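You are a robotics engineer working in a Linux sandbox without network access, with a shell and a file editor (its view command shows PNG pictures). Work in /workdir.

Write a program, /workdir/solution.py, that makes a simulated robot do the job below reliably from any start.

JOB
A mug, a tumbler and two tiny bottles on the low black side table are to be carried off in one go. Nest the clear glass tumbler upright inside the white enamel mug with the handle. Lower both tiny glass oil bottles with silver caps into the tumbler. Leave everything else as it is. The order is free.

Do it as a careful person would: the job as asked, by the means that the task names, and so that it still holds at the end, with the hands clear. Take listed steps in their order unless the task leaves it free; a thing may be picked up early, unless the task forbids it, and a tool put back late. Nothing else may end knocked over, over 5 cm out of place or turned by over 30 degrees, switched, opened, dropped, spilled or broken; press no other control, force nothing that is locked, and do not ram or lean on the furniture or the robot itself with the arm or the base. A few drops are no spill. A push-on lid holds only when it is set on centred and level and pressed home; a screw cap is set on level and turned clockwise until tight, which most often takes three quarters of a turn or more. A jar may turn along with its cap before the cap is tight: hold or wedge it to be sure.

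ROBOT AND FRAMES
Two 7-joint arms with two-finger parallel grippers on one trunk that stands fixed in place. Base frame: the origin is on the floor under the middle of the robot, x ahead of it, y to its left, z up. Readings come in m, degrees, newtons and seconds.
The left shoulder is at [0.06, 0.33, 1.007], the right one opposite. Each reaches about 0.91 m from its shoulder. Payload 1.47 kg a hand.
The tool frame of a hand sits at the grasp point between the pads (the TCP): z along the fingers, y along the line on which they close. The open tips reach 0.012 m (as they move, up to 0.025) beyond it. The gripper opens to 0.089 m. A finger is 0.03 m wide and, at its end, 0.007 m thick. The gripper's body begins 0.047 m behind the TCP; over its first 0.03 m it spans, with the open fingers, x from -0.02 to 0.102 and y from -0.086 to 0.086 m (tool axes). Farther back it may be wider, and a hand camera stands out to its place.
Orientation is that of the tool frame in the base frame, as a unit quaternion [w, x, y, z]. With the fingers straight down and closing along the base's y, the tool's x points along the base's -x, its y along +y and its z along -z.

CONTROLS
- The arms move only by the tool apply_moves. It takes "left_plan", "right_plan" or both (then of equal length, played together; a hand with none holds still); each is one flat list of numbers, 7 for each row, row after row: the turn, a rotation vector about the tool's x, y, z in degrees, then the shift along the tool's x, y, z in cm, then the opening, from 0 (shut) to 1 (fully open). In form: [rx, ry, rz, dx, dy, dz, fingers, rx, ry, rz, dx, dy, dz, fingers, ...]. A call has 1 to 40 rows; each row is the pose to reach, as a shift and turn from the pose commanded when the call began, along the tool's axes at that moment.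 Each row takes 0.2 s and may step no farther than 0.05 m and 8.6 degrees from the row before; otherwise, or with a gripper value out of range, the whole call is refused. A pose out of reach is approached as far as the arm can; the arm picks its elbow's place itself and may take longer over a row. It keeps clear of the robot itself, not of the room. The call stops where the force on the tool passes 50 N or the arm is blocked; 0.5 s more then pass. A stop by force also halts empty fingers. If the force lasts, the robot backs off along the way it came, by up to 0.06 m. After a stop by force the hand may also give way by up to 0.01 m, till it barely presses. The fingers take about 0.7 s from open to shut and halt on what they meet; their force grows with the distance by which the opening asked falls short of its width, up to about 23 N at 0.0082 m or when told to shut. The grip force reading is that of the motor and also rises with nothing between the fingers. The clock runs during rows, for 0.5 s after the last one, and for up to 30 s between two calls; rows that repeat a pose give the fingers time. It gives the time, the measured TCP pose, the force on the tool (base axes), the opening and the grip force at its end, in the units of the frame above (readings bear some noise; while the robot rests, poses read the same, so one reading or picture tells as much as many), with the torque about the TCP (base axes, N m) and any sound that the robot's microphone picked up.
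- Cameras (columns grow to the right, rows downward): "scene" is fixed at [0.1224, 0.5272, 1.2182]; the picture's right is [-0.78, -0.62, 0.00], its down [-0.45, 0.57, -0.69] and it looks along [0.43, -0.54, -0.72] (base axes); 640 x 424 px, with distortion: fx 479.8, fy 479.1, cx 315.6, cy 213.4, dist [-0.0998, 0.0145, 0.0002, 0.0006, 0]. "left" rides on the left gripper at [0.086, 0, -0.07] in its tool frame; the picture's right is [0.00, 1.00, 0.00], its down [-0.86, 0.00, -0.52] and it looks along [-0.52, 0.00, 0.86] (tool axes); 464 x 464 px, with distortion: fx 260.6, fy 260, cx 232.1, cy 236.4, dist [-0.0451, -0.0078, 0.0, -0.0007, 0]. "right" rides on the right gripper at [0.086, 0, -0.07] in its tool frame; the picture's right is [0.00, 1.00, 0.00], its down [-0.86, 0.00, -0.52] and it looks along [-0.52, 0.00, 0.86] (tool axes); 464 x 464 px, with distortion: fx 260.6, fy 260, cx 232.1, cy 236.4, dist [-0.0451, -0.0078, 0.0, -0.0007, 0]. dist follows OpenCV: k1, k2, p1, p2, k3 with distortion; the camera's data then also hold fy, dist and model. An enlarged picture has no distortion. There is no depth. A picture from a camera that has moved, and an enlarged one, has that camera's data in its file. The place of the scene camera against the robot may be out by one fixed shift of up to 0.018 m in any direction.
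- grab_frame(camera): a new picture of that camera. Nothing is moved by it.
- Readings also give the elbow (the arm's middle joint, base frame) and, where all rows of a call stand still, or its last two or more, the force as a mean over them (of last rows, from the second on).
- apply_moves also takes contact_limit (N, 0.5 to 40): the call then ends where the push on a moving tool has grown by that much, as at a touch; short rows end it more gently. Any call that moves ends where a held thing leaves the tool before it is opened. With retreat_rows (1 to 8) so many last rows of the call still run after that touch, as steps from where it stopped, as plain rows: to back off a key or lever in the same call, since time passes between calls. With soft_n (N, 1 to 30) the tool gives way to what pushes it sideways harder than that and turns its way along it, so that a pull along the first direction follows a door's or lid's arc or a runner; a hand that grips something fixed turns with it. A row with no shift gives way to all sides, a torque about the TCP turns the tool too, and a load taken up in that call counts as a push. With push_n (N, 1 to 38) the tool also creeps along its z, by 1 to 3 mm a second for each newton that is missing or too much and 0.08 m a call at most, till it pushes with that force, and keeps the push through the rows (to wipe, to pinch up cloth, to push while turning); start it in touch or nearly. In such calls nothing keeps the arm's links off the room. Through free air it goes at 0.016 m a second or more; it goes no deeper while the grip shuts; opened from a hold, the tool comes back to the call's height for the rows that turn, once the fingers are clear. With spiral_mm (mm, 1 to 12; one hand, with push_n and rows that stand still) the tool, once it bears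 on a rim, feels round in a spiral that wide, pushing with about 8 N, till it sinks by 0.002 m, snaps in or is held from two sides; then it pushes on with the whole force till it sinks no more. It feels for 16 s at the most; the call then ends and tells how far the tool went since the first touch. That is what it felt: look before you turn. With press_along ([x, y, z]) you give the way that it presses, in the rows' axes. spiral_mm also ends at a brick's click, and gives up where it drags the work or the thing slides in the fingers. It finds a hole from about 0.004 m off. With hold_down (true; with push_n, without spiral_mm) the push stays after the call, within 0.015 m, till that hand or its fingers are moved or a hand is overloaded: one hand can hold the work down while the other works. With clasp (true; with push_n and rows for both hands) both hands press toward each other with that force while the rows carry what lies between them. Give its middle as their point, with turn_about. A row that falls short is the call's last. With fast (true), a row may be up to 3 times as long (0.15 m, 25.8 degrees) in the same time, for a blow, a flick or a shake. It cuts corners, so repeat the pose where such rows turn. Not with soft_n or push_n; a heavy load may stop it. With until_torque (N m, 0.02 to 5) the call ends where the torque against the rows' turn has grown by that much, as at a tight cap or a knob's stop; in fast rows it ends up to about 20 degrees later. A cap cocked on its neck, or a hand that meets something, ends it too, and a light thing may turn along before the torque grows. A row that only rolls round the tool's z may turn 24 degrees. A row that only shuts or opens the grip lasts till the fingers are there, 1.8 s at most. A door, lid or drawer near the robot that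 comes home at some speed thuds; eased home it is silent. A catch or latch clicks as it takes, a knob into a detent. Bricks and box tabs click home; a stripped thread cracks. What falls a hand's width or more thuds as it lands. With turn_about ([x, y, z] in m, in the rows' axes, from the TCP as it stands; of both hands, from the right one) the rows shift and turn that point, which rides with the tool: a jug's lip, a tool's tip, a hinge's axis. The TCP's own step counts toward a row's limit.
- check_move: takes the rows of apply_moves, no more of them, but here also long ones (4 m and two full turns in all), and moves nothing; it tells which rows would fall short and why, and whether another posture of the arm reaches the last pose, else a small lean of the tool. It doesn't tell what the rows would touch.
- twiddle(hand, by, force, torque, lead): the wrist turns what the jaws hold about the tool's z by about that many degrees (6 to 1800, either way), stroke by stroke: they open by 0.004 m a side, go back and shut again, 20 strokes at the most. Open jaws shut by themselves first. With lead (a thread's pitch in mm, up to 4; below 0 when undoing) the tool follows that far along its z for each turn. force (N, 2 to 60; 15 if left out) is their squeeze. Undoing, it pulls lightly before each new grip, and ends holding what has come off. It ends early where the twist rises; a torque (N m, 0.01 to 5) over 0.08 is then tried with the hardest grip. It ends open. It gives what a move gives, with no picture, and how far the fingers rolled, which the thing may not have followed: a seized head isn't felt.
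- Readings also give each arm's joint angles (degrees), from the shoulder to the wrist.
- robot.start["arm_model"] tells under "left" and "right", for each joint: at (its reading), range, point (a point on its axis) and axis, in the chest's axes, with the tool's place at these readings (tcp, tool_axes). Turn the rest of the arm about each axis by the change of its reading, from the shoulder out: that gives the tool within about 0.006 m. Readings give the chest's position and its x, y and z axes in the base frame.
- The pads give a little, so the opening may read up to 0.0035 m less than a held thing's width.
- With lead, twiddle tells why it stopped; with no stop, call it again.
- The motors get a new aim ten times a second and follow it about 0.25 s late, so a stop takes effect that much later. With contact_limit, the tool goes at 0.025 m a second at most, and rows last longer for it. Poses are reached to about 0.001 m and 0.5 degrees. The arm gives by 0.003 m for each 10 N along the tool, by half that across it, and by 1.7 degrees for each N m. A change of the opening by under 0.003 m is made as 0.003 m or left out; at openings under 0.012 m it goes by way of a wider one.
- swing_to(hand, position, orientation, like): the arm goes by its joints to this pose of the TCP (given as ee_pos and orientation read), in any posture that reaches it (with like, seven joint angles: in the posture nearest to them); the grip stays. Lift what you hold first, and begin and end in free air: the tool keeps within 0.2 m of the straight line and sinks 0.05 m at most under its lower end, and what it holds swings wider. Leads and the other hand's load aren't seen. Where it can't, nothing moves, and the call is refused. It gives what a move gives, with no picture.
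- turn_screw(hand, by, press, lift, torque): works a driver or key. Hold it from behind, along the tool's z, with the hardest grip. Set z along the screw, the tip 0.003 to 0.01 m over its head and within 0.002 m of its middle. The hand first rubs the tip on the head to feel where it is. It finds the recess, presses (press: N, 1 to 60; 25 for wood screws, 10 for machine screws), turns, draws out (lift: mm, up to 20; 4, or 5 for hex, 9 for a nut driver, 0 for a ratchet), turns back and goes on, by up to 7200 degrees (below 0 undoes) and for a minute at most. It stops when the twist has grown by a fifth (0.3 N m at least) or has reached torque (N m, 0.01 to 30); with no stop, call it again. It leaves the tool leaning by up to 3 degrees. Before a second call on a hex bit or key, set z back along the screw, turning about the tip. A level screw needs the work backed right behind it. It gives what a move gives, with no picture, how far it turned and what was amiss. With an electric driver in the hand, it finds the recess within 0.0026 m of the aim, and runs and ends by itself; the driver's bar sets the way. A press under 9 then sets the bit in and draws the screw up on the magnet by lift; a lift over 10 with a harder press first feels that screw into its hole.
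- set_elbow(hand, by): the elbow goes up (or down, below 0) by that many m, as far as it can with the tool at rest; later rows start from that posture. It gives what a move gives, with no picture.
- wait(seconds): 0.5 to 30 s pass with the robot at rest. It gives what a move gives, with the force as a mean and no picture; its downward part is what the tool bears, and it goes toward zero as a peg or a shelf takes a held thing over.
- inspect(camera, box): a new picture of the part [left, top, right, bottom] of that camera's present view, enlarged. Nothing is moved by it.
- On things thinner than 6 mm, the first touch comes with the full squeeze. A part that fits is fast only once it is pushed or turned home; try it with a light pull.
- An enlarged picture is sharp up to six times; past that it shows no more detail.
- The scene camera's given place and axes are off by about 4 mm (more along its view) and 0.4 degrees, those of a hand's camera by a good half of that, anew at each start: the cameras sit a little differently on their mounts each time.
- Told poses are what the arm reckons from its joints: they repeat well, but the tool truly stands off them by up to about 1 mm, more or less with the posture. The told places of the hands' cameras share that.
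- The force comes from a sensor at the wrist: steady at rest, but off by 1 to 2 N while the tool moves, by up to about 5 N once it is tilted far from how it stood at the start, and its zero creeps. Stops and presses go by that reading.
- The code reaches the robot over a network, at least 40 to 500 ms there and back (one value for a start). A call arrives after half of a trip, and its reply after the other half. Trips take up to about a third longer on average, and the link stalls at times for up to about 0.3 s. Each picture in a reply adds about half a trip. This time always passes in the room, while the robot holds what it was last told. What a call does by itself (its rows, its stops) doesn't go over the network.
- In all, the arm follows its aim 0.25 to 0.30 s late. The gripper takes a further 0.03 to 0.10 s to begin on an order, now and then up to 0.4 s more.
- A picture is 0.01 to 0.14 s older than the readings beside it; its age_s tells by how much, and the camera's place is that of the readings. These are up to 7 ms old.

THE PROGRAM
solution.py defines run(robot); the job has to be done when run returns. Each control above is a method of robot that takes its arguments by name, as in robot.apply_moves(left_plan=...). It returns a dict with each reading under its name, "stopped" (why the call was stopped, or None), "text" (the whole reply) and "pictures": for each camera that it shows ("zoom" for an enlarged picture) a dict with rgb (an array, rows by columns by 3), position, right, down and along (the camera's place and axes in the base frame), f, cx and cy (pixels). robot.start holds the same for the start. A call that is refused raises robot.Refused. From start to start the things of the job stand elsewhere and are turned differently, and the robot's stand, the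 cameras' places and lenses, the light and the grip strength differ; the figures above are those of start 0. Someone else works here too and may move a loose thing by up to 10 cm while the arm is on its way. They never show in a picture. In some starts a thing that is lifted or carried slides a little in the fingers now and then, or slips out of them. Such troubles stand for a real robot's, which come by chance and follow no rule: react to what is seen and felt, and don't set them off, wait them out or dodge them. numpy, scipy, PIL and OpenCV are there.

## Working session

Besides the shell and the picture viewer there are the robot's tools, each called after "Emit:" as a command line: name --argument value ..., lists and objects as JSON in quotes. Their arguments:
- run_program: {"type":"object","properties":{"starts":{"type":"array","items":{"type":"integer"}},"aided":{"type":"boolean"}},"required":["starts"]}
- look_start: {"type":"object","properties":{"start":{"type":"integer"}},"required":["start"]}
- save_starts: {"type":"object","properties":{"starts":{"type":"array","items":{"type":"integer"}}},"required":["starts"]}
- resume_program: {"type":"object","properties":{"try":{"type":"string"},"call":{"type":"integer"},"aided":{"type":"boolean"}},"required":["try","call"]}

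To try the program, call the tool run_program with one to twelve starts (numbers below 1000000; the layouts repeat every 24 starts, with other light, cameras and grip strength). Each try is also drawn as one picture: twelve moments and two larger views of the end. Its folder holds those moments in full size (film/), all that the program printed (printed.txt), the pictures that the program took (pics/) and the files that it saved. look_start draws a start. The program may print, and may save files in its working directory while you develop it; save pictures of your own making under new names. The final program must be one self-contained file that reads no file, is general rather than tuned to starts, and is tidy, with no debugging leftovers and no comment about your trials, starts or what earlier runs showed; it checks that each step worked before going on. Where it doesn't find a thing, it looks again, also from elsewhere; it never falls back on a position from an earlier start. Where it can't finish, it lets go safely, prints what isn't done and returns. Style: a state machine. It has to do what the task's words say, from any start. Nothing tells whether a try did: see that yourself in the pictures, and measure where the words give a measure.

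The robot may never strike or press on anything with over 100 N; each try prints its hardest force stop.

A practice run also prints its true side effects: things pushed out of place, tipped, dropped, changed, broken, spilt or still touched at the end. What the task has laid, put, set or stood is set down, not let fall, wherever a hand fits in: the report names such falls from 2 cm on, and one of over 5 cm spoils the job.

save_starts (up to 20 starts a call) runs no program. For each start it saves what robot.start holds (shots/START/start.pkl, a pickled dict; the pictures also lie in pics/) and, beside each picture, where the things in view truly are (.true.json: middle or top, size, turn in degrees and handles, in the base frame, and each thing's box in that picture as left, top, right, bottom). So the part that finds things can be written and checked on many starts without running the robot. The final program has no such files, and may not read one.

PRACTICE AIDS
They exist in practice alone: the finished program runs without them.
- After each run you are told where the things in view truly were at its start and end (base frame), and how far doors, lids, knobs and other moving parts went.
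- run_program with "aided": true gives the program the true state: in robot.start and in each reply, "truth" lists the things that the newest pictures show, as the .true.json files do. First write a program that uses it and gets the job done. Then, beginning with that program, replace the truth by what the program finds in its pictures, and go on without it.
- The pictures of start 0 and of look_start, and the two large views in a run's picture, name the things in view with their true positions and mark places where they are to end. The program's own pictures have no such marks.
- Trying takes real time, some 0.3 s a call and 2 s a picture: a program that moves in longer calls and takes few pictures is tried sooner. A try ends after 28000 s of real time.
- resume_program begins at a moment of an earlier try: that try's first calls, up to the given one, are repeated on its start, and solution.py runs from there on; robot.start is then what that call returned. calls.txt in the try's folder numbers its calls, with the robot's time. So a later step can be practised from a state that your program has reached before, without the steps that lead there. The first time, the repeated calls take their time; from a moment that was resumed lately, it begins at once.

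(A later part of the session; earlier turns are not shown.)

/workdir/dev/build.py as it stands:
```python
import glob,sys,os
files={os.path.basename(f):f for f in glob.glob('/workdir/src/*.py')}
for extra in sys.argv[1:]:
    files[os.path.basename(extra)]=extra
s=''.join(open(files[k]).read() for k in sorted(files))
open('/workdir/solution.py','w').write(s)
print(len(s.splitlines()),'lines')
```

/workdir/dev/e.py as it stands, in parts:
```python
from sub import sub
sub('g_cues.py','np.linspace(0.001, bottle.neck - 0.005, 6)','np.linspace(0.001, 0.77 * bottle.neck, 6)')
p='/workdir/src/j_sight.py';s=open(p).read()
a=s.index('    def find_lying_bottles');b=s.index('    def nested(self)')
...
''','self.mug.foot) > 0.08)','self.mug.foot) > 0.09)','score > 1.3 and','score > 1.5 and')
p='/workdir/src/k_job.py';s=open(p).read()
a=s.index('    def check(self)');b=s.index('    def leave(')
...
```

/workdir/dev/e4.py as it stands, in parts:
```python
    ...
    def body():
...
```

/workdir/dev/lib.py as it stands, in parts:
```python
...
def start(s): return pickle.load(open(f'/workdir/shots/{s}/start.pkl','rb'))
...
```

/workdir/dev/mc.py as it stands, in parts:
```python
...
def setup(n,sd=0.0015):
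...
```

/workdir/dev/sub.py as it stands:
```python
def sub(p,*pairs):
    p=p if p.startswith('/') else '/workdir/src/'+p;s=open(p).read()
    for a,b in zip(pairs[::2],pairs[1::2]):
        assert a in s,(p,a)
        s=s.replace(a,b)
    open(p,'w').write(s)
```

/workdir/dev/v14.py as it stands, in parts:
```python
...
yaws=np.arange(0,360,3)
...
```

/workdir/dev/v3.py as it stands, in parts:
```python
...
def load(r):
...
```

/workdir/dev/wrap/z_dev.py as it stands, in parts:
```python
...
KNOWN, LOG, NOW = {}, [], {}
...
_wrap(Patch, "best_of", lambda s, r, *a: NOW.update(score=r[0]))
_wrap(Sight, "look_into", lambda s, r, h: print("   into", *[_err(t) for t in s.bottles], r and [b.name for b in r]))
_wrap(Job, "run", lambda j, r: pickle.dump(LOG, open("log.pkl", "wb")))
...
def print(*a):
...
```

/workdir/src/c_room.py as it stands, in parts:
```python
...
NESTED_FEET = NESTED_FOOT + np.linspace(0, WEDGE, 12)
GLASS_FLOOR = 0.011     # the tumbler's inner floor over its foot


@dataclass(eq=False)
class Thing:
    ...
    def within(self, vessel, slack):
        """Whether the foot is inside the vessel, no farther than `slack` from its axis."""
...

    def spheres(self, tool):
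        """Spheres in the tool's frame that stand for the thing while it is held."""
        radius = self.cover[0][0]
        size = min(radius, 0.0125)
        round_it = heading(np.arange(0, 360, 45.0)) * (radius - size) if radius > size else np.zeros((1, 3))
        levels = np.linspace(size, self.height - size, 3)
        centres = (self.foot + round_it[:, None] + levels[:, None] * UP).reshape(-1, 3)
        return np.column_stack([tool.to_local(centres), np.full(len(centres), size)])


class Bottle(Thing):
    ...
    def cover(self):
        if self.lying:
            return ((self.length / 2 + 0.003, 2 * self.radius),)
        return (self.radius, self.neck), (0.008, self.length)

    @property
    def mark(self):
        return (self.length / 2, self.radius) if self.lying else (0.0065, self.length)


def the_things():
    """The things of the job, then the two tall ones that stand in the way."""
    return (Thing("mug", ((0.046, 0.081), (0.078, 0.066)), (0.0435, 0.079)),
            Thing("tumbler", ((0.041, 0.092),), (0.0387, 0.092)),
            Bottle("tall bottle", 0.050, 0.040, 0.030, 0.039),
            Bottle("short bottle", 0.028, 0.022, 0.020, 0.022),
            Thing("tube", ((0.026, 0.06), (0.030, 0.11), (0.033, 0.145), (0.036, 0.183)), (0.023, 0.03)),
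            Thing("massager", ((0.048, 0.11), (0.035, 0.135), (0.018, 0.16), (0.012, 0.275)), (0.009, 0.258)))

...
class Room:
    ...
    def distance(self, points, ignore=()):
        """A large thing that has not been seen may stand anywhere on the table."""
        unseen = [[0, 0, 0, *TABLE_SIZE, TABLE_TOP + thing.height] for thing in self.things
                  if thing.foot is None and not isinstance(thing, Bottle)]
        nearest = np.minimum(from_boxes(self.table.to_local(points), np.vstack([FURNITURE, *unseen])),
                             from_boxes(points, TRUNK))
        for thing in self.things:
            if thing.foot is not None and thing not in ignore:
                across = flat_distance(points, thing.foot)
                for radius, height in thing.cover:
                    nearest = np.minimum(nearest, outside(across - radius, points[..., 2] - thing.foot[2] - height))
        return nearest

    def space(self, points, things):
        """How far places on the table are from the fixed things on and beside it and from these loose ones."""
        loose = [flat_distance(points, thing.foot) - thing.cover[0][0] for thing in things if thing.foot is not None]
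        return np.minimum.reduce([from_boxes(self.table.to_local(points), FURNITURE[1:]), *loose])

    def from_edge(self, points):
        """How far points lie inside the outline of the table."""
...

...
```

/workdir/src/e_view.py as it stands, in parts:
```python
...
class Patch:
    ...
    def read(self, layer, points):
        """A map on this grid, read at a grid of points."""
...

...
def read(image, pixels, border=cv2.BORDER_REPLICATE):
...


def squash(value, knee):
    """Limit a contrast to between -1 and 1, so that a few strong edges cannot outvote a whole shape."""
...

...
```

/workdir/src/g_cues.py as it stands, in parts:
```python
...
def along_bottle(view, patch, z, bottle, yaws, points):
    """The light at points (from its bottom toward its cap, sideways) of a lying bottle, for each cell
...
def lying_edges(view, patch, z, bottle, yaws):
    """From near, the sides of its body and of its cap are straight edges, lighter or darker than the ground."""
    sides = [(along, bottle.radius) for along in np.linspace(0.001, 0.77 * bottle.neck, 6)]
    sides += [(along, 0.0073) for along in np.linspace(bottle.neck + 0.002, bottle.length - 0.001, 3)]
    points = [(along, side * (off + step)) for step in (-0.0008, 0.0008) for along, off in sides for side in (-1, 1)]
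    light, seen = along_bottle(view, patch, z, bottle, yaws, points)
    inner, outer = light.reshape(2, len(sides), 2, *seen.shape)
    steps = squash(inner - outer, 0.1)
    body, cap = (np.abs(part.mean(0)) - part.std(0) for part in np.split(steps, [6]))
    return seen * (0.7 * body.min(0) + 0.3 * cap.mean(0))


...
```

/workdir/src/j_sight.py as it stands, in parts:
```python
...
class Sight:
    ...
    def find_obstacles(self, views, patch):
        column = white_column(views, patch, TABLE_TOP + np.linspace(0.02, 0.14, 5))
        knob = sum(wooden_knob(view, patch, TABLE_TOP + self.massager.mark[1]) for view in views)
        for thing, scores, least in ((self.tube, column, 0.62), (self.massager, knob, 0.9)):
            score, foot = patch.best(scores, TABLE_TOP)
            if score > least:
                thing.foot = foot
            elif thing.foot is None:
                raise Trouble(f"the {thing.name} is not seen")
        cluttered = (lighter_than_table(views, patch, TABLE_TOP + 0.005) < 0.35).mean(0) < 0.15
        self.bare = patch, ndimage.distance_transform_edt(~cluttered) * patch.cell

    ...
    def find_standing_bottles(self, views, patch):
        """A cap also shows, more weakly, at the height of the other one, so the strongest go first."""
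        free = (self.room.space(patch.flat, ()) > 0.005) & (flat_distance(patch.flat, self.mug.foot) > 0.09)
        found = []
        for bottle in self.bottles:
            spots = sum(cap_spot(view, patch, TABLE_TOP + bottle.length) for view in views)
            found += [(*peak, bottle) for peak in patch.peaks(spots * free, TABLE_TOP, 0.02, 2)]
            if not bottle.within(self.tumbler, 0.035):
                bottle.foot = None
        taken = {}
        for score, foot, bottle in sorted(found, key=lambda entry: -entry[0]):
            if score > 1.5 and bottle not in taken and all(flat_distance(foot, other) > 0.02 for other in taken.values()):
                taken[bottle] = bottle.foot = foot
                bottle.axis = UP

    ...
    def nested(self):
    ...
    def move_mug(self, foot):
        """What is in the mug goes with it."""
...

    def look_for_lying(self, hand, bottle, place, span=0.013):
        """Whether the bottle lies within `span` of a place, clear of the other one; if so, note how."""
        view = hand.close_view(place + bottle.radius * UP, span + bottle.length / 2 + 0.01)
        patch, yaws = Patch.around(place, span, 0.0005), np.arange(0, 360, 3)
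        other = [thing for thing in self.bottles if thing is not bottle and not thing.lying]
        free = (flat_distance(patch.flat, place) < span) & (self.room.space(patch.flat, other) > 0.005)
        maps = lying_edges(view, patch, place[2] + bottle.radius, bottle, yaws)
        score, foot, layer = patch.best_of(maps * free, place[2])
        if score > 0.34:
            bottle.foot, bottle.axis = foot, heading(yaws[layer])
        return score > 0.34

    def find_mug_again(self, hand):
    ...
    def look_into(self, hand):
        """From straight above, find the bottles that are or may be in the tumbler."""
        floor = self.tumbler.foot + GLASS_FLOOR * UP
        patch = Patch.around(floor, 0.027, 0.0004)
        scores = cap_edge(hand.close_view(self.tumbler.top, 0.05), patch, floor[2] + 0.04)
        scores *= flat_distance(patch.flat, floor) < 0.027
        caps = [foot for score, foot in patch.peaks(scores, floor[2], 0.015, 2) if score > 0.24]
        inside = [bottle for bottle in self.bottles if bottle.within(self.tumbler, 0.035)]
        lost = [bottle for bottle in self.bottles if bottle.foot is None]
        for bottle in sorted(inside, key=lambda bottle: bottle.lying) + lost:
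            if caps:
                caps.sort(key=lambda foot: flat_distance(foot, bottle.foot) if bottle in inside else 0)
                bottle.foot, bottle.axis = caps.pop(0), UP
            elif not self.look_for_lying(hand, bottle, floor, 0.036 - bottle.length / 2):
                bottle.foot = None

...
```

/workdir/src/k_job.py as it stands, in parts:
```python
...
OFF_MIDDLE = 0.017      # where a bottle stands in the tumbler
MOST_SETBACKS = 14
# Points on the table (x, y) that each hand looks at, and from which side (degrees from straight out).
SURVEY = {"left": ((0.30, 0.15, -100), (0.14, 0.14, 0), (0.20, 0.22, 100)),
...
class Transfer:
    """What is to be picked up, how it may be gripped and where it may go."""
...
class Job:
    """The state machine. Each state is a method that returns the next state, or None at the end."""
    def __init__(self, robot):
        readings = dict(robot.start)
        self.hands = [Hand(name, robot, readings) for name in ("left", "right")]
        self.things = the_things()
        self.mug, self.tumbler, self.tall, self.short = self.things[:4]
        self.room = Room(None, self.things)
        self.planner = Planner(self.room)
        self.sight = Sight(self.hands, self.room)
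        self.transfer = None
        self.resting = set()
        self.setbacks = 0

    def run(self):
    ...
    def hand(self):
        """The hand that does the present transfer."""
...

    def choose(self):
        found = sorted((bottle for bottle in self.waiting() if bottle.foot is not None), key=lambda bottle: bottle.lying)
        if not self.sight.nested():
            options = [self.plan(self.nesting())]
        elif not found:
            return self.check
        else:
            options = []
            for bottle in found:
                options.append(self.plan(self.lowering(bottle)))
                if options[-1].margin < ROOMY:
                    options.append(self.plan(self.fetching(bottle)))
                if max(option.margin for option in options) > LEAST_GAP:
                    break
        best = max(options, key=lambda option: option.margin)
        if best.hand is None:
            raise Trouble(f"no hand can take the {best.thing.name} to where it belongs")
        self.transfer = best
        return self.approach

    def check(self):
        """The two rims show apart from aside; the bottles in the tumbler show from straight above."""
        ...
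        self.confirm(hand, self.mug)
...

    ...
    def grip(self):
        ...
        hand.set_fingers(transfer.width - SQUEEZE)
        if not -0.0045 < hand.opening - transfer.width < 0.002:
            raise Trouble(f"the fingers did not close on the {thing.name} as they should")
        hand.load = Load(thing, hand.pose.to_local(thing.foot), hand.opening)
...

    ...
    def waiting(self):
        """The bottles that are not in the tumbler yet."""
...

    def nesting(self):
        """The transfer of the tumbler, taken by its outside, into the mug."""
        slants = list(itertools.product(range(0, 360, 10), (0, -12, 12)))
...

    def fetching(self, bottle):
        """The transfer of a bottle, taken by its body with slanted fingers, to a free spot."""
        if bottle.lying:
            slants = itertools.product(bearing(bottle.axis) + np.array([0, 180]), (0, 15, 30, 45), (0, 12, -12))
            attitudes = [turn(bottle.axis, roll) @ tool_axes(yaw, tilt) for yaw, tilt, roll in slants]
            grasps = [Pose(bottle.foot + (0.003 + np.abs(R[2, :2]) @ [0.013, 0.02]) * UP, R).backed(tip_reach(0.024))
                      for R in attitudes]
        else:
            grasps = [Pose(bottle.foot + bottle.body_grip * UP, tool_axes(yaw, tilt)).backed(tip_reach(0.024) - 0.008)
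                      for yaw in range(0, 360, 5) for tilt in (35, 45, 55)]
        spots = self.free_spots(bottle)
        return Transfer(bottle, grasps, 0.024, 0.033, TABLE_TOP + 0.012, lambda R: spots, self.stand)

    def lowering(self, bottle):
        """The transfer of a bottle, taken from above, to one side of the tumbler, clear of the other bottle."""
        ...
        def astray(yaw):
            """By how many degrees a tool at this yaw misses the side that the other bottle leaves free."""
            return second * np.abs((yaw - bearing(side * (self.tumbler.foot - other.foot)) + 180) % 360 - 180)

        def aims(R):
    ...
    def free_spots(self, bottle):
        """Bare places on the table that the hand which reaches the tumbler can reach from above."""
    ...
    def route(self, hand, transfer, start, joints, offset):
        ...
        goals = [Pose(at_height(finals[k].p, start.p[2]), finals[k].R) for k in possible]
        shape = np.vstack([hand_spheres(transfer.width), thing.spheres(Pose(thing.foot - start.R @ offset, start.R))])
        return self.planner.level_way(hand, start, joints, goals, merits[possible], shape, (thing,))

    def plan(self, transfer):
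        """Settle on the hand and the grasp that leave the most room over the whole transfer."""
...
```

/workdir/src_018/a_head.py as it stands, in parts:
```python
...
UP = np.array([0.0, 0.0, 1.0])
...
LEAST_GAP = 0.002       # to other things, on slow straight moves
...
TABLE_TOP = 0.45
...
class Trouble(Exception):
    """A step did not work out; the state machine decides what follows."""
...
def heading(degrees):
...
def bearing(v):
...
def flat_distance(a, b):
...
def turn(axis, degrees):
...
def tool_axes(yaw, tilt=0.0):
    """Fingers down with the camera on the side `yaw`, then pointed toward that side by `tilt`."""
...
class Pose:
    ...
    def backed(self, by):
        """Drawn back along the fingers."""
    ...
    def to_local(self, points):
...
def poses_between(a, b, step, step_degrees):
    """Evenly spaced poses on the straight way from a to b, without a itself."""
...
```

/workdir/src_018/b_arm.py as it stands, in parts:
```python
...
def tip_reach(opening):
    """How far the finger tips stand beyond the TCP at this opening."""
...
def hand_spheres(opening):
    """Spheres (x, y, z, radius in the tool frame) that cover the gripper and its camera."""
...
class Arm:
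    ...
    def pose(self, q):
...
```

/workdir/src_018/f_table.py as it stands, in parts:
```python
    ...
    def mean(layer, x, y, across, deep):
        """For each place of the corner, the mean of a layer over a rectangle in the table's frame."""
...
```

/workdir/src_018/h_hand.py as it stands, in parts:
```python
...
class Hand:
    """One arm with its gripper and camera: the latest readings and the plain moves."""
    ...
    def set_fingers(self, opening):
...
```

```bash
cd /workdir/dev; cp -r ../src ../src_020; cat > e1.py <<'E'
from sub import sub
sub('c_room.py',
'''    def spheres(self, tool):
        """Spheres in the tool's frame that stand for the thing while it is held."""
        radius = self.cover[0][0]
        size = min(radius, 0.0125)
        round_it = heading(np.arange(0, 360, 45.0)) * (radius - size) if radius > size else np.zeros((1, 3))
        levels = np.linspace(size, self.height - size, 3)
        centres = (self.foot + round_it[:, None] + levels[:, None] * UP).reshape(-1, 3)
        return np.column_stack([tool.to_local(centres), np.full(len(centres), size)])
''','''    def across(self, points):
        """The level distance of points from the middle of its cover."""
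        return flat_distance(points, self.foot)

    def sphere_centres(self):
        """Where spheres of the size HELD_SPHERE stand for the thing while it is held."""
        round_it = heading(np.arange(0, 360, 45.0)) * (self.cover[0][0] - HELD_SPHERE)
        levels = np.linspace(HELD_SPHERE, self.height - HELD_SPHERE, 3)
        return (self.foot + round_it[:, None] + levels[:, None] * UP).reshape(-1, 3)
''',
'''GLASS_FLOOR = 0.011     # the tumbler's inner floor over its foot
''','''GLASS_FLOOR = 0.011     # the tumbler's inner floor over its foot
HELD_SPHERE = 0.012
''',
'''        if self.lying:
            return ((self.length / 2 + 0.003, 2 * self.radius),)
        return (self.radius, self.neck), (0.008, self.length)
''','''        if self.lying:
            return ((self.radius + 0.002, 2 * self.radius),)
        return (self.radius, self.neck), (0.008, self.length)
''',
'''        return (self.length / 2, self.radius) if self.lying else (0.0065, self.length)
''','''        return (self.length / 2, self.radius) if self.lying else (0.0065, self.length)

    def across(self, points):
        """The cover of a lying bottle is drawn out along its axis."""
        along = np.clip((points - self.foot) @ self.axis, 0.007 - self.length / 2, self.length / 2 - 0.007)
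        return flat_distance(points, self.foot + along[..., None] * self.axis)

    def sphere_centres(self):
        along = np.linspace(-1, 1, 3) * (self.length / 2 - HELD_SPHERE)
        return self.foot + self.height / 2 * UP + along[:, None] * self.axis
''',
'''                across = flat_distance(points, thing.foot)
''','''                across = thing.across(points)
''',
'''        loose = [flat_distance(points, thing.foot) - thing.cover[0][0] for thing in things if thing.foot is not None]
''','''        loose = [thing.across(points) - thing.cover[0][0] for thing in things if thing.foot is not None]
''')
sub('k_job.py',
'''        shape = np.vstack([hand_spheres(transfer.width), thing.spheres(Pose(thing.foot - start.R @ offset, start.R))])
''','''        held = offset + (thing.sphere_centres() - thing.foot) @ transfer.grasp_axes(start)
''' if 0 else '''        held = Pose(thing.foot - start.R @ offset, start.R).to_local(thing.sphere_centres())
        shape = np.vstack([hand_spheres(transfer.width), np.column_stack([held, np.full(len(held), HELD_SPHERE)])])
''',
'''            return second * np.abs((yaw - bearing(side * (self.tumbler.foot - other.foot)) + 180) % 360 - 180)
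''','''            free = bearing(side * (self.tumbler.foot - other.foot)) if second else yaw
            return np.abs((yaw - free + 180) % 360 - 180)
''')
sub('g_cues.py',
'''    """From near, the sides of its body and of its cap are straight edges, lighter or darker than the ground."""
''','''    """From near, the sides of its body and of its cap are straight edges, lighter or darker than the
    ground, and the cap outshines the body."""
''',
'''    return seen * (0.7 * body.min(0) + 0.3 * cap.mean(0))
''','''    points = [((bottle.neck + bottle.length) / 2, side) for side in (-0.003, 0, 0.003)]
    points += itertools.product(np.linspace(0.003, 0.7 * bottle.neck, 3), (-0.005, 0.005))
    on_cap, on_body = np.split(along_bottle(view, patch, z, bottle, yaws, points)[0], [3])
    shine = np.clip(2 * squash(on_cap.mean(0) - np.sort(on_body, 0)[-2], 0.15), 0, 1)
    return seen * shine * (0.7 * body.min(0) + 0.3 * cap.mean(0))
''')
sub('j_sight.py',
'''    def look_for_lying(self, hand, bottle, place, span=0.013):''','''    def look_for_lying(self, hand, bottle, place, span=0.013, least=0.33):''',
'''        other = [thing for thing in self.bottles if thing is not bottle and not thing.lying]
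''','''        other = [thing for thing in self.bottles if thing is not bottle]
''',
'''        if score > 0.34:
            bottle.foot, bottle.axis = foot, heading(yaws[layer])
        return score > 0.34
''','''        if score > least:
            bottle.foot, bottle.axis = foot, heading(yaws[layer])
        return score > least
''',
'''floor, 0.036 - bottle.length / 2):''','''floor, 0.036 - bottle.length / 2, 0.44):''')
E
PYTHONPATH=. python3 e1.py; cat > mc2.py <<'E'
from mc import *
import mc
from multiprocessing import Pool
def one(a):
    n,which,k=a;mc.rng=r=np.random.default_rng(100*k+n)
    j=setup(n);j.tumbler.foot=j.mug.foot+0.021*UP
    b=j.tall if which=='t' else j.short
    if which=='s': j.tall.foot=j.tumbler.foot+[0.017,0,0.011]
    f0=b.foot
    while True:
        d=r.uniform(0,360);f=f0+(b.length/2+0.008)*heading(d)+r.normal()*0.012*heading(d+90)
        if j.room.space(f[None]+np.array([[-1],[0],[1]])*0.4*b.length*heading(d),[t for t in j.things if t is not b]).min()>0.008: break
    b.foot,b.axis=f,heading(d)
    t=time.time()
    def m(x): return max(j.plan(j.fetching(x)).margin,j.plan(j.lowering(x)).margin)
    res=m(b);o=None
    if res==-np.inf and which=='t':
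        o=m(j.short)
    return f"{n}{which} {j.room.table.to_local(f)[:2].round(3)} {(d+45)%180:4.0f} {1000*res:.1f} {o and round(1000*o,1)}",res>-np.inf
if __name__=='__main__':
    with Pool(4) as p: R=p.map(one,[(n,w,k) for w in'ts' for n in(0,1,3,5,6,9,10,18) for k in range(4)],1)
    for s,ok in R:
        if not ok: print(s)
    print(np.mean([ok for _,ok in R]))
E
time python3 mc2.py
```

```text
0t [0.454 0.119]   58 -inf 8.1
0t [0.445 0.127]   26 -inf 7.6
1t [0.447 0.125]   28 -inf 9.3
1t [0.431 0.151]  136 -inf 12.9
1t [0.444 0.171]  110 -inf 13.4
3t [0.49  0.113]   98 -inf -inf
3t [0.497 0.113]  133 -inf -inf
3t [0.428 0.134]   57 -inf 13.5
5t [0.444 0.123]   50 -inf 11.5
5t [0.457 0.163]  134 -inf 11.0
6t [0.446 0.166]  120 -inf 12.9
6t [0.444 0.133]    9 -inf 11.6
6t [0.446 0.145]  174 -inf 11.2
9t [0.489 0.113]  119 -inf -inf
9t [0.448 0.124]   25 -inf 5.1
10t [0.449 0.161]  161 -inf 14.2
10t [0.5   0.116]  130 -inf -inf
10t [0.445 0.137]  179 -inf 11.1
18t [0.443 0.129]   10 -inf 8.0
18t [0.449 0.167]  143 -inf 11.0
0s [0.517 0.151]   86 -inf None
3s [0.533 0.15 ]   29 -inf None
3s [0.519 0.149]   85 -inf None
3s [0.524 0.158]   31 -inf None
3s [0.475 0.13 ]   57 -inf None
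5s [0.54  0.126]  169 -inf None
5s [0.543 0.122]   23 -inf None
5s [0.515 0.149]   98 -inf None
6s [0.49  0.142]  120 -inf None
6s [0.495 0.118]    9 -inf None
6s [0.529 0.104]   90 -inf None
6s [0.497 0.145]  106 -inf None
9s [0.533 0.109]  147 -inf None
9s [0.523 0.105]   96 -inf None
10s [0.537 0.14 ]   21 -inf None
10s [0.503 0.099]   95 -inf None
10s [0.533 0.108]  130 -inf None
10s [0.495 0.12 ]  179 -inf None
18s [0.524 0.156]   54 -inf None
18s [0.516 0.104]   84 -inf None
18s [0.493 0.12 ]   10 -inf None
18s [0.501 0.149]  143 -inf None
0.34375
real	1m34.868s
user	3m4.749s
sys	0m2.329s
```

```bash
cd /workdir/dev; cat > e2.py <<'E'
from sub import sub
sub('k_job.py',
'''    def fetching(self, bottle):
        """The transfer of a bottle, taken by its body with slanted fingers, to a free spot."""
        if bottle.lying:
            slants = itertools.product(bearing(bottle.axis) + np.array([0, 180]), (0, 15, 30, 45), (0, 12, -12))
            attitudes = [turn(bottle.axis, roll) @ tool_axes(yaw, tilt) for yaw, tilt, roll in slants]
            grasps = [Pose(bottle.foot + (0.003 + np.abs(R[2, :2]) @ [0.013, 0.02]) * UP, R).backed(tip_reach(0.024))
                      for R in attitudes]
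        else:
            grasps = [Pose(bottle.foot + bottle.body_grip * UP, tool_axes(yaw, tilt)).backed(tip_reach(0.024) - 0.008)
                      for yaw in range(0, 360, 5) for tilt in (35, 45, 55)]
        spots = self.free_spots(bottle)
        return Transfer(bottle, grasps, 0.024, 0.033, TABLE_TOP + 0.012, lambda R: spots, self.stand)
''','''    def fetching(self, bottle, skew=0):
        """The transfer of a bottle, taken by its body with slanted fingers, to a free spot.
        A lying one is taken `skew` degrees off square, which asks for a wider opening."""
        if bottle.lying:
            yaws = bearing(bottle.axis) + np.add.outer([skew, -skew], [0, 180]).ravel()
            grasps = [Pose(bottle.foot + (0.003 + 0.013 * np.sin(np.radians(tilt))) * UP, tool_axes(yaw, tilt))
                      .backed(tip_reach(0.024)) for yaw in yaws for tilt in range(0, 56, 11)]
        else:
            grasps = [Pose(bottle.foot + bottle.body_grip * UP, tool_axes(yaw, tilt)).backed(tip_reach(0.024) - 0.008)
                      for yaw in range(0, 360, 5) for tilt in (35, 45, 55)]
        opening = heading(skew) @ [0.024, bottle.length, 0] + 0.009
        spots = self.free_spots(bottle)
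        return Transfer(bottle, grasps, 0.024, opening, TABLE_TOP + 0.012, lambda R: spots, self.stand)
''')
E
PYTHONPATH=. python3 e2.py; python3 - <<'E'
import re
s=open('/workdir/dev/mc2.py').read()
s=s.replace("    def m(x): return max(j.plan(j.fetching(x)).margin,j.plan(j.lowering(x)).margin)\n","""    sk=[None]
    def m(x):
        for skew in (0,10,20,90,30,80,40,70,50,60)[:10 if x.lying else 1]:
            a=j.plan(j.fetching(x,skew)).margin
            if a>-np.inf: sk[0]=skew;return a
        return j.plan(j.lowering(x)).margin
""").replace("{o and round(1000*o,1)}\"","{o and round(1000*o,1)} skew {sk[0]}\"").replace("        if not ok: print(s)","        print(s,end=' | ' if ok else '  <<<\\n')")
open('/workdir/dev/mc2.py','w').write(s)
E
time python3 mc2.py
```

```text
0t [0.466 0.111]   60 2.6 None skew 20 | 0t [0.454 0.119]   58 7.1 None skew 30 | 0t [0.445 0.127]   26 8.2 None skew 80 | 0t [0.439 0.131]   51 3.5 None skew 50 | 1t [0.447 0.125]   28 7.6 None skew 70 | 1t [0.466 0.115]   72 3.2 None skew 10 | 1t [0.431 0.151]  136 -inf 12.9 skew 0  <<<
1t [0.444 0.171]  110 -inf 13.4 skew 0  <<<
3t [0.49  0.113]   98 4.8 None skew 20 | 3t [0.468 0.105]   99 3.9 None skew 0 | 3t [0.497 0.113]  133 0.7 None skew 90 | 3t [0.428 0.134]   57 0.8 None skew 70 | 5t [0.446 0.128]   42 3.9 None skew 80 | 5t [0.444 0.123]   50 12.5 None skew 50 | 5t [0.457 0.163]  134 -inf 11.0 skew 0  <<<
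5t [0.481 0.111]  102 4.2 None skew 20 | 6t [0.446 0.166]  120 -inf 12.9 skew 0  <<<
6t [0.444 0.133]    9 7.4 None skew 90 | 6t [0.486 0.105]   90 3.2 None skew 10 | 6t [0.446 0.145]  174 -inf 11.2 skew 0  <<<
9t [0.489 0.113]  119 1.2 None skew 80 | 9t [0.485 0.108]   96 1.3 None skew 10 | 9t [0.448 0.124]   25 8.9 None skew 80 | 9t [0.461 0.112]   51 6.1 None skew 30 | 10t [0.449 0.161]  161 -inf 14.2 skew 0  <<<
10t [0.465 0.109]   95 3.4 None skew 0 | 10t [0.5   0.116]  130 3.7 None skew 90 | 10t [0.445 0.137]  179 -inf 11.1 skew 0  <<<
18t [0.486 0.114]  107 8.3 None skew 30 | 18t [0.473 0.11 ]   84 3.0 None skew 0 | 18t [0.443 0.129]   10 11.1 None skew 90 | 18t [0.449 0.167]  143 -inf 11.0 skew 0  <<<
0s [0.509 0.103]   60 13.8 None skew 0 | 0s [0.498 0.115]   58 4.1 None skew 0 | 0s [0.517 0.151]   86 -inf None skew None  <<<
0s [0.487 0.123]   51 3.3 None skew 0 | 1s [0.497 0.115]   28 5.2 None skew 10 | 1s [0.511 0.109]   72 14.1 None skew 10 | 1s [0.48 0.13]  136 5.7 None skew 50 | 1s [0.488 0.146]  110 6.5 None skew 30 | 3s [0.533 0.15 ]   29 -inf None skew None  <<<
3s [0.519 0.149]   85 -inf None skew None  <<<
3s [0.524 0.158]   31 -inf None skew None  <<<
3s [0.475 0.13 ]   57 1.6 None skew 20 | 5s [0.54  0.126]  169 -inf None skew None  <<<
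5s [0.491 0.116]   50 3.0 None skew 0 | 5s [0.543 0.122]   23 -inf None skew None  <<<
5s [0.515 0.149]   98 -inf None skew None  <<<
6s [0.49  0.142]  120 3.9 None skew 40 | 6s [0.495 0.118]    9 9.0 None skew 30 | 6s [0.529 0.104]   90 6.5 None skew 40 | 6s [0.497 0.145]  106 0.5 None skew 30 | 9s [0.533 0.109]  147 4.8 None skew 80 | 9s [0.523 0.105]   96 4.2 None skew 40 | 9s [0.5   0.113]   25 5.8 None skew 20 | 9s [0.509 0.104]   51 15.2 None skew 0 | 10s [0.537 0.14 ]   21 -inf None skew None  <<<
10s [0.503 0.099]   95 15.8 None skew 30 | 10s [0.533 0.108]  130 7.2 None skew 90 | 10s [0.495 0.12 ]  179 2.6 None skew 80 | 18s [0.524 0.156]   54 -inf None skew None  <<<
18s [0.516 0.104]   84 4.1 None skew 20 | 18s [0.493 0.12 ]   10 8.6 None skew 30 | 18s [0.501 0.149]  143 3.2 None skew 80 | 0.734375
real	2m59.103s
user	5m50.085s
sys	0m3.006s
```

```bash
cd /workdir/dev; cat > e3.py <<'E'
from sub import sub
s=open('/workdir/src/k_job.py').read()
a=s.index('    def choose(self):');b=s.index('    def check(self):')
s=s[:a]+'''    def choose(self):
        """Take up the first transfer that leaves enough room, else the one that leaves the most."""
        self.choices += 1
        if self.choices > MOST_CHOICES:
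            return self.give_up
        planned = []
        for transfer in self.transfers():
            planned.append(self.plan(transfer))
            if transfer.margin > LEAST_GAP:
                break
        if not planned:
            return self.check
        best = max(planned, key=lambda transfer: transfer.margin)
        if best.hand is None:
            raise Trouble(f"no hand can take the {best.thing.name} to where it belongs")
        self.transfer = best
        return self.approach

'''+s[b:]
open('/workdir/src/k_job.py','w').write(s)
sub('k_job.py',
'MOST_SETBACKS = 14\n','SKEWS = (0, 10, 20, 90, 30, 80, 40, 70, 50, 60)\nMOST_SETBACKS = 14\nMOST_CHOICES = 40\n',
'        self.setbacks = 0\n','        self.setbacks = self.choices = 0\n',
'''    def nesting(self):
''','''    def transfers(self):
        """The transfers that would take the job further, the most welcome first."""
        if not self.sight.nested():
            yield self.nesting()
            return
        for bottle in sorted(self.waiting(), key=lambda bottle: bottle.lying):
            if bottle.foot is not None:
                yield self.lowering(bottle)
                spots = self.free_spots(bottle)
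                for skew in SKEWS if bottle.lying else (0,):
                    yield self.fetching(bottle, spots, skew)

    def nesting(self):
''',
'def fetching(self, bottle, skew=0):','def fetching(self, bottle, spots, skew):',
'''        spots = self.free_spots(bottle)
        return Transfer(bottle, grasps, 0.024, opening''','''        return Transfer(bottle, grasps, 0.024, opening''',
'''        if not -0.0045 < hand.opening - transfer.width < 0.002:
''','''        widest = transfer.opening - 0.007 if thing.lying else transfer.width + 0.002
        if not transfer.width - 0.0045 < hand.opening < widest:
''',
'''        if bottle.lying:
            yaws, tips, width, off_middle = bearing(bottle.axis) + np.array([0, 180]), 0.006, 0.024, 0.026 - bottle.length / 2
        else:
            yaws, tips, width, off_middle = np.arange(0, 360, 15), bottle.cap_grip, 0.016, OFF_MIDDLE
''','''        if bottle.lying:
            yaws = bearing(bottle.axis) + np.array([0, 180])
            tips, width, off_middle = 0.006, 0.024, 0.026 - bottle.length / 2
        else:
            yaws = np.arange(0, 360, 15)
            tips, width, off_middle = bottle.cap_grip, 0.016, OFF_MIDDLE
''')
sub('j_sight.py','''            if score > 1.5 and bottle not in taken and all(flat_distance(foot, other) > 0.02 for other in taken.values()):
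''','''            alone = all(flat_distance(foot, other) > 0.02 for other in taken.values())
            if score > 1.5 and alone and bottle not in taken:
''')
E
PYTHONPATH=. python3 e3.py; cat > mc3.py <<'E'
from mc import *
import mc,io,contextlib
from multiprocessing import Pool
def first(j):
    out=[]
    for tr in j.transfers():
        j.plan(tr);out.append(tr)
        if tr.margin>LEAST_GAP: break
    return max(out,key=lambda t:t.margin)
def d(t): return f"{t.thing.name[0]}{t.finish.__name__[0]}{1000*t.margin:.1f}"
def one(a):
    n,which,k=a;mc.rng=r=np.random.default_rng(100*k+n+7)
    j=setup(n);j.tumbler.foot=j.mug.foot+0.021*UP
    b=j.tall if which=='t' else j.short
    if which=='s': j.tall.foot=j.tumbler.foot+[0.017,0,0.011]
    f0=b.foot
    while k:
        f=f0+r.uniform(0.03,0.1)*heading(r.uniform(0,360))
        if j.room.space(f,[t for t in j.things if t is not b])>0.022 and j.room.from_edge(f)>0.02: b.foot=f;break
    t=first(j);s=d(t)
    if t.thing is not b and t.hand:
        j.short.foot=j.tumbler.foot+[0.017,0,0.011];t=first(j);s+=' '+d(t)
    return f"{n}{which}{k} {j.room.table.to_local(b.foot)[:2].round(3)} {s}",t.hand is not None
if __name__=='__main__':
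    with Pool(4) as p: R=p.map(one,[(n,w,k) for w in'ts' for n in(0,1,3,5,6,9,10,18) for k in range(5)],1)
    for s,ok in R: print(s,end=' | ' if ok else '  <<<\n')
    print(np.mean([ok for _,ok in R]))
E
time python3 mc3.py
```

```text
0t0 [0.478 0.144] ts3.5 | 0t1 [0.397 0.202] tl4.0 | 0t2 [0.412 0.162] ss11.8 tl-inf  <<<
0t3 [0.442 0.052] ts13.2 | 0t4 [0.442 0.138] ts6.3 | 1t0 [0.478 0.148] ts7.2 | 1t1 [0.466 0.105] tl12.0 | 1t2 [0.482 0.049] tl12.0 | 1t3 [0.52  0.071] ts10.4 | 1t4 [0.467 0.086] tl12.0 | 3t0 [0.477 0.146] ts5.8 | 3t1 [0.406 0.115] ss10.4 tl-inf  <<<
3t2 [0.398 0.138] ss13.2 tl-inf  <<<
3t3 [0.442 0.134] ts7.5 | 3t4 [0.517 0.068] ts9.5 | 5t0 [0.475 0.138] ts7.9 | 5t1 [0.453 0.121] tl12.0 | 5t2 [0.422 0.075] ts7.6 | 5t3 [0.43  0.171] ss7.9 tl0.2 | 5t4 [0.526 0.068] ts13.9 | 6t0 [0.475 0.145] ts4.9 | 6t1 [0.449 0.117] tl9.5 | 6t2 [0.38  0.157] ss8.5 ts0.4 | 6t3 [0.405 0.179] tl7.1 | 6t4 [0.444 0.133] tl7.2 | 9t0 [0.48  0.137] ts2.0 | 9t1 [0.471 0.064] tl8.3 | 9t2 [0.44  0.093] tl4.7 | 9t3 [0.402 0.097] ss5.3 tl-inf  <<<
9t4 [0.442 0.078] tl12.0 | 10t0 [0.475 0.141] ts7.4 | 10t1 [0.5   0.056] tl9.7 | 10t2 [0.473 0.108] tl12.0 | 10t3 [0.446 0.086] tl12.0 | 10t4 [0.396 0.19 ] tl7.6 | 18t0 [0.473 0.145] ts8.4 | 18t1 [0.486 0.115] tl12.0 | 18t2 [0.484 0.105] tl12.0 | 18t3 [0.517 0.092] ts10.9 | 18t4 [0.522 0.076] ts12.7 | 0s0 [0.515 0.127] ss13.3 | 0s1 [0.457 0.055] ss7.0 | 0s2 [0.452 0.151] ss3.5 | 0s3 [0.48  0.037] ss12.2 | 0s4 [0.483 0.121] ss13.8 | 1s0 [0.519 0.134] ss9.9 | 1s1 [0.51  0.091] ss10.1 | 1s2 [0.522 0.037] ss7.2 | 1s3 [0.453 0.092] sl12.0 | 1s4 [0.505 0.075] ss7.7 | 3s0 [0.518 0.128] ss12.5 | 3s1 [0.446 0.094] ss13.9 | 3s2 [0.439 0.121] ss7.4 | 3s3 [0.482 0.117] ss11.8 | 3s4 [0.434 0.168] sl-inf  <<<
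5s0 [0.517 0.125] ss10.8 | 5s1 [0.495 0.109] ss8.9 | 5s2 [0.464 0.062] sl12.0 | 5s3 [0.522 0.062] ss15.6 | 5s4 [0.466 0.139] ss9.1 | 6s0 [0.515 0.132] ss14.1 | 6s1 [0.49  0.102] sl7.8 | 6s2 [0.418 0.139] ss-0.6 | 6s3 [0.466 0.097] sl12.0 | 6s4 [0.485 0.116] sl8.4 | 9s0 [0.517 0.124] ss8.7 | 9s1 [0.509 0.053] ss11.9 | 9s2 [0.476 0.081] ss7.8 | 9s3 [0.44  0.083] sl9.1 | 9s4 [0.481 0.062] ss12.8 | 10s0 [0.516 0.125] ss14.5 | 10s1 [0.474 0.097] sl12.0 | 10s2 [0.512 0.091] ss14.1 | 10s3 [0.488 0.071] sl9.6 | 10s4 [0.489 0.059] sl9.0 | 18s0 [0.518 0.131] ss13.4 | 18s1 [0.528 0.1  ] ss10.2 | 18s2 [0.521 0.088] ss17.2 | 18s3 [0.509 0.05 ] ss18.9 | 18s4 [0.491 0.036] sl6.3 | 0.9375
real	2m51.912s
user	5m14.421s
sys	0m4.182s
```

```bash
cd /workdir/dev; sed -i 's/, r and \[b.name for b in r\]))/))/' wrap/z_dev.py; cat > wrap/zz_force2.py <<'E'


# ---- forced: wrong belief of the mug's place, drops, skewed grasps
_follow = Hand.follow
FORCE = {}


def _rng(hand):
    if "rng" not in FORCE:
        FORCE.update(rng=np.random.default_rng(int(hand.first_view.rgb.sum())), drop={"tall bottle", "short bottle"}, skew=set(), shift={"nest", "lower"})
    return FORCE["rng"]


def _forced(self, poses, **limits):
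    rng = _rng(self)
    if self.load and self.load.thing.name in FORCE["drop"] and NOW["state"] == "carry" and self.load.opening > 0.02 and not limits and len(poses) > 5:
        name = self.load.thing.name
        FORCE["drop"].discard(name)
        FORCE["skew"].add(name)
        _follow(self, poses[:max(5, len(poses) // 2)])
        _follow(self, poses_between(self.pose, Pose(self.pose.p + 0.015 * UP, self.pose.R @ turn([0, 1, 0], -25)), 0.01, 6))
        print("   forced drop", name, self.pose.p.round(3))
        self.load = None
        self.set_fingers(0.033)
        raise Trouble(f"the {name} slipped out of the fingers (forced)")
    return _follow(self, poses, **limits)


Hand.follow = _forced
_transfers = Job.transfers


def _forced_transfers(self):
    rng = _rng(self.hands[0])
    kind = "nest" if not self.sight.nested() else "lower" if not FORCE["drop"] and not FORCE["skew"] else None
    if kind in FORCE["shift"]:
        FORCE["shift"].discard(kind)
        while True:
            f = self.mug.foot + rng.uniform(0.05, 0.1) * heading(rng.uniform(0, 360))
            others = [t for t in self.things if t is not self.mug and t.foot is not None and not t.within(self.mug, 0.04)]
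            if self.room.space(f, others) > 0.08 and self.room.from_edge(f) > 0.05:
                break
        print("   forced belief", self.room.table.to_local(f).round(3))
        self.sight.move_mug(f)
    for b in self.waiting():
        if b.foot is not None and b.name in FORCE["skew"]:
            FORCE["skew"].discard(b.name)
            if b.lying:
                for skew in rng.permutation([30, 50, 70, 90]):
                    print("   forced skew", skew)
                    yield self.fetching(b, self.free_spots(b), skew)
    yield from _transfers(self)


Job.transfers = _forced_transfers
E
python3 build.py wrap/z_dev.py wrap/zz_force2.py; python3 fake.py 0 | tail -8
```

```text
1752 lines
  plan tall bottle stand right 0.0061 80 45 [  8  68   0 118 -24 -51  -4]
the tall bottle is let go without a touch
  plan tall bottle lower left 0.012 60 0 [ 24  39   0 130   0  11  39]
  plan short bottle stand right 0.0129 50 45 [ 24  70   0 117  17 -52   3]
the short bottle is let go without a touch
  plan short bottle lower left 0.012 45 0 [ 33  44   0 123   0  13  33]
The tumbler is nested in the mug and both bottles are in the tumbler.
mGsGmGsGssGssGsGsssGsGsGsmmmmmmmmmmmmmmmmmmmmmmmmmmmmmmmmmmmmmmmmmmmmmmmmssssssmmmmmmmmmmmmmmmmmmmmmmmmmmssssssmmmmmmmmmmmmmmmmmmmmmmmmmmmmmmsssssssmmmmmmmmmmmmmmmmmmmmmmmmmmsssssmmmmmmmmmmmmmmsss 13.2
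```

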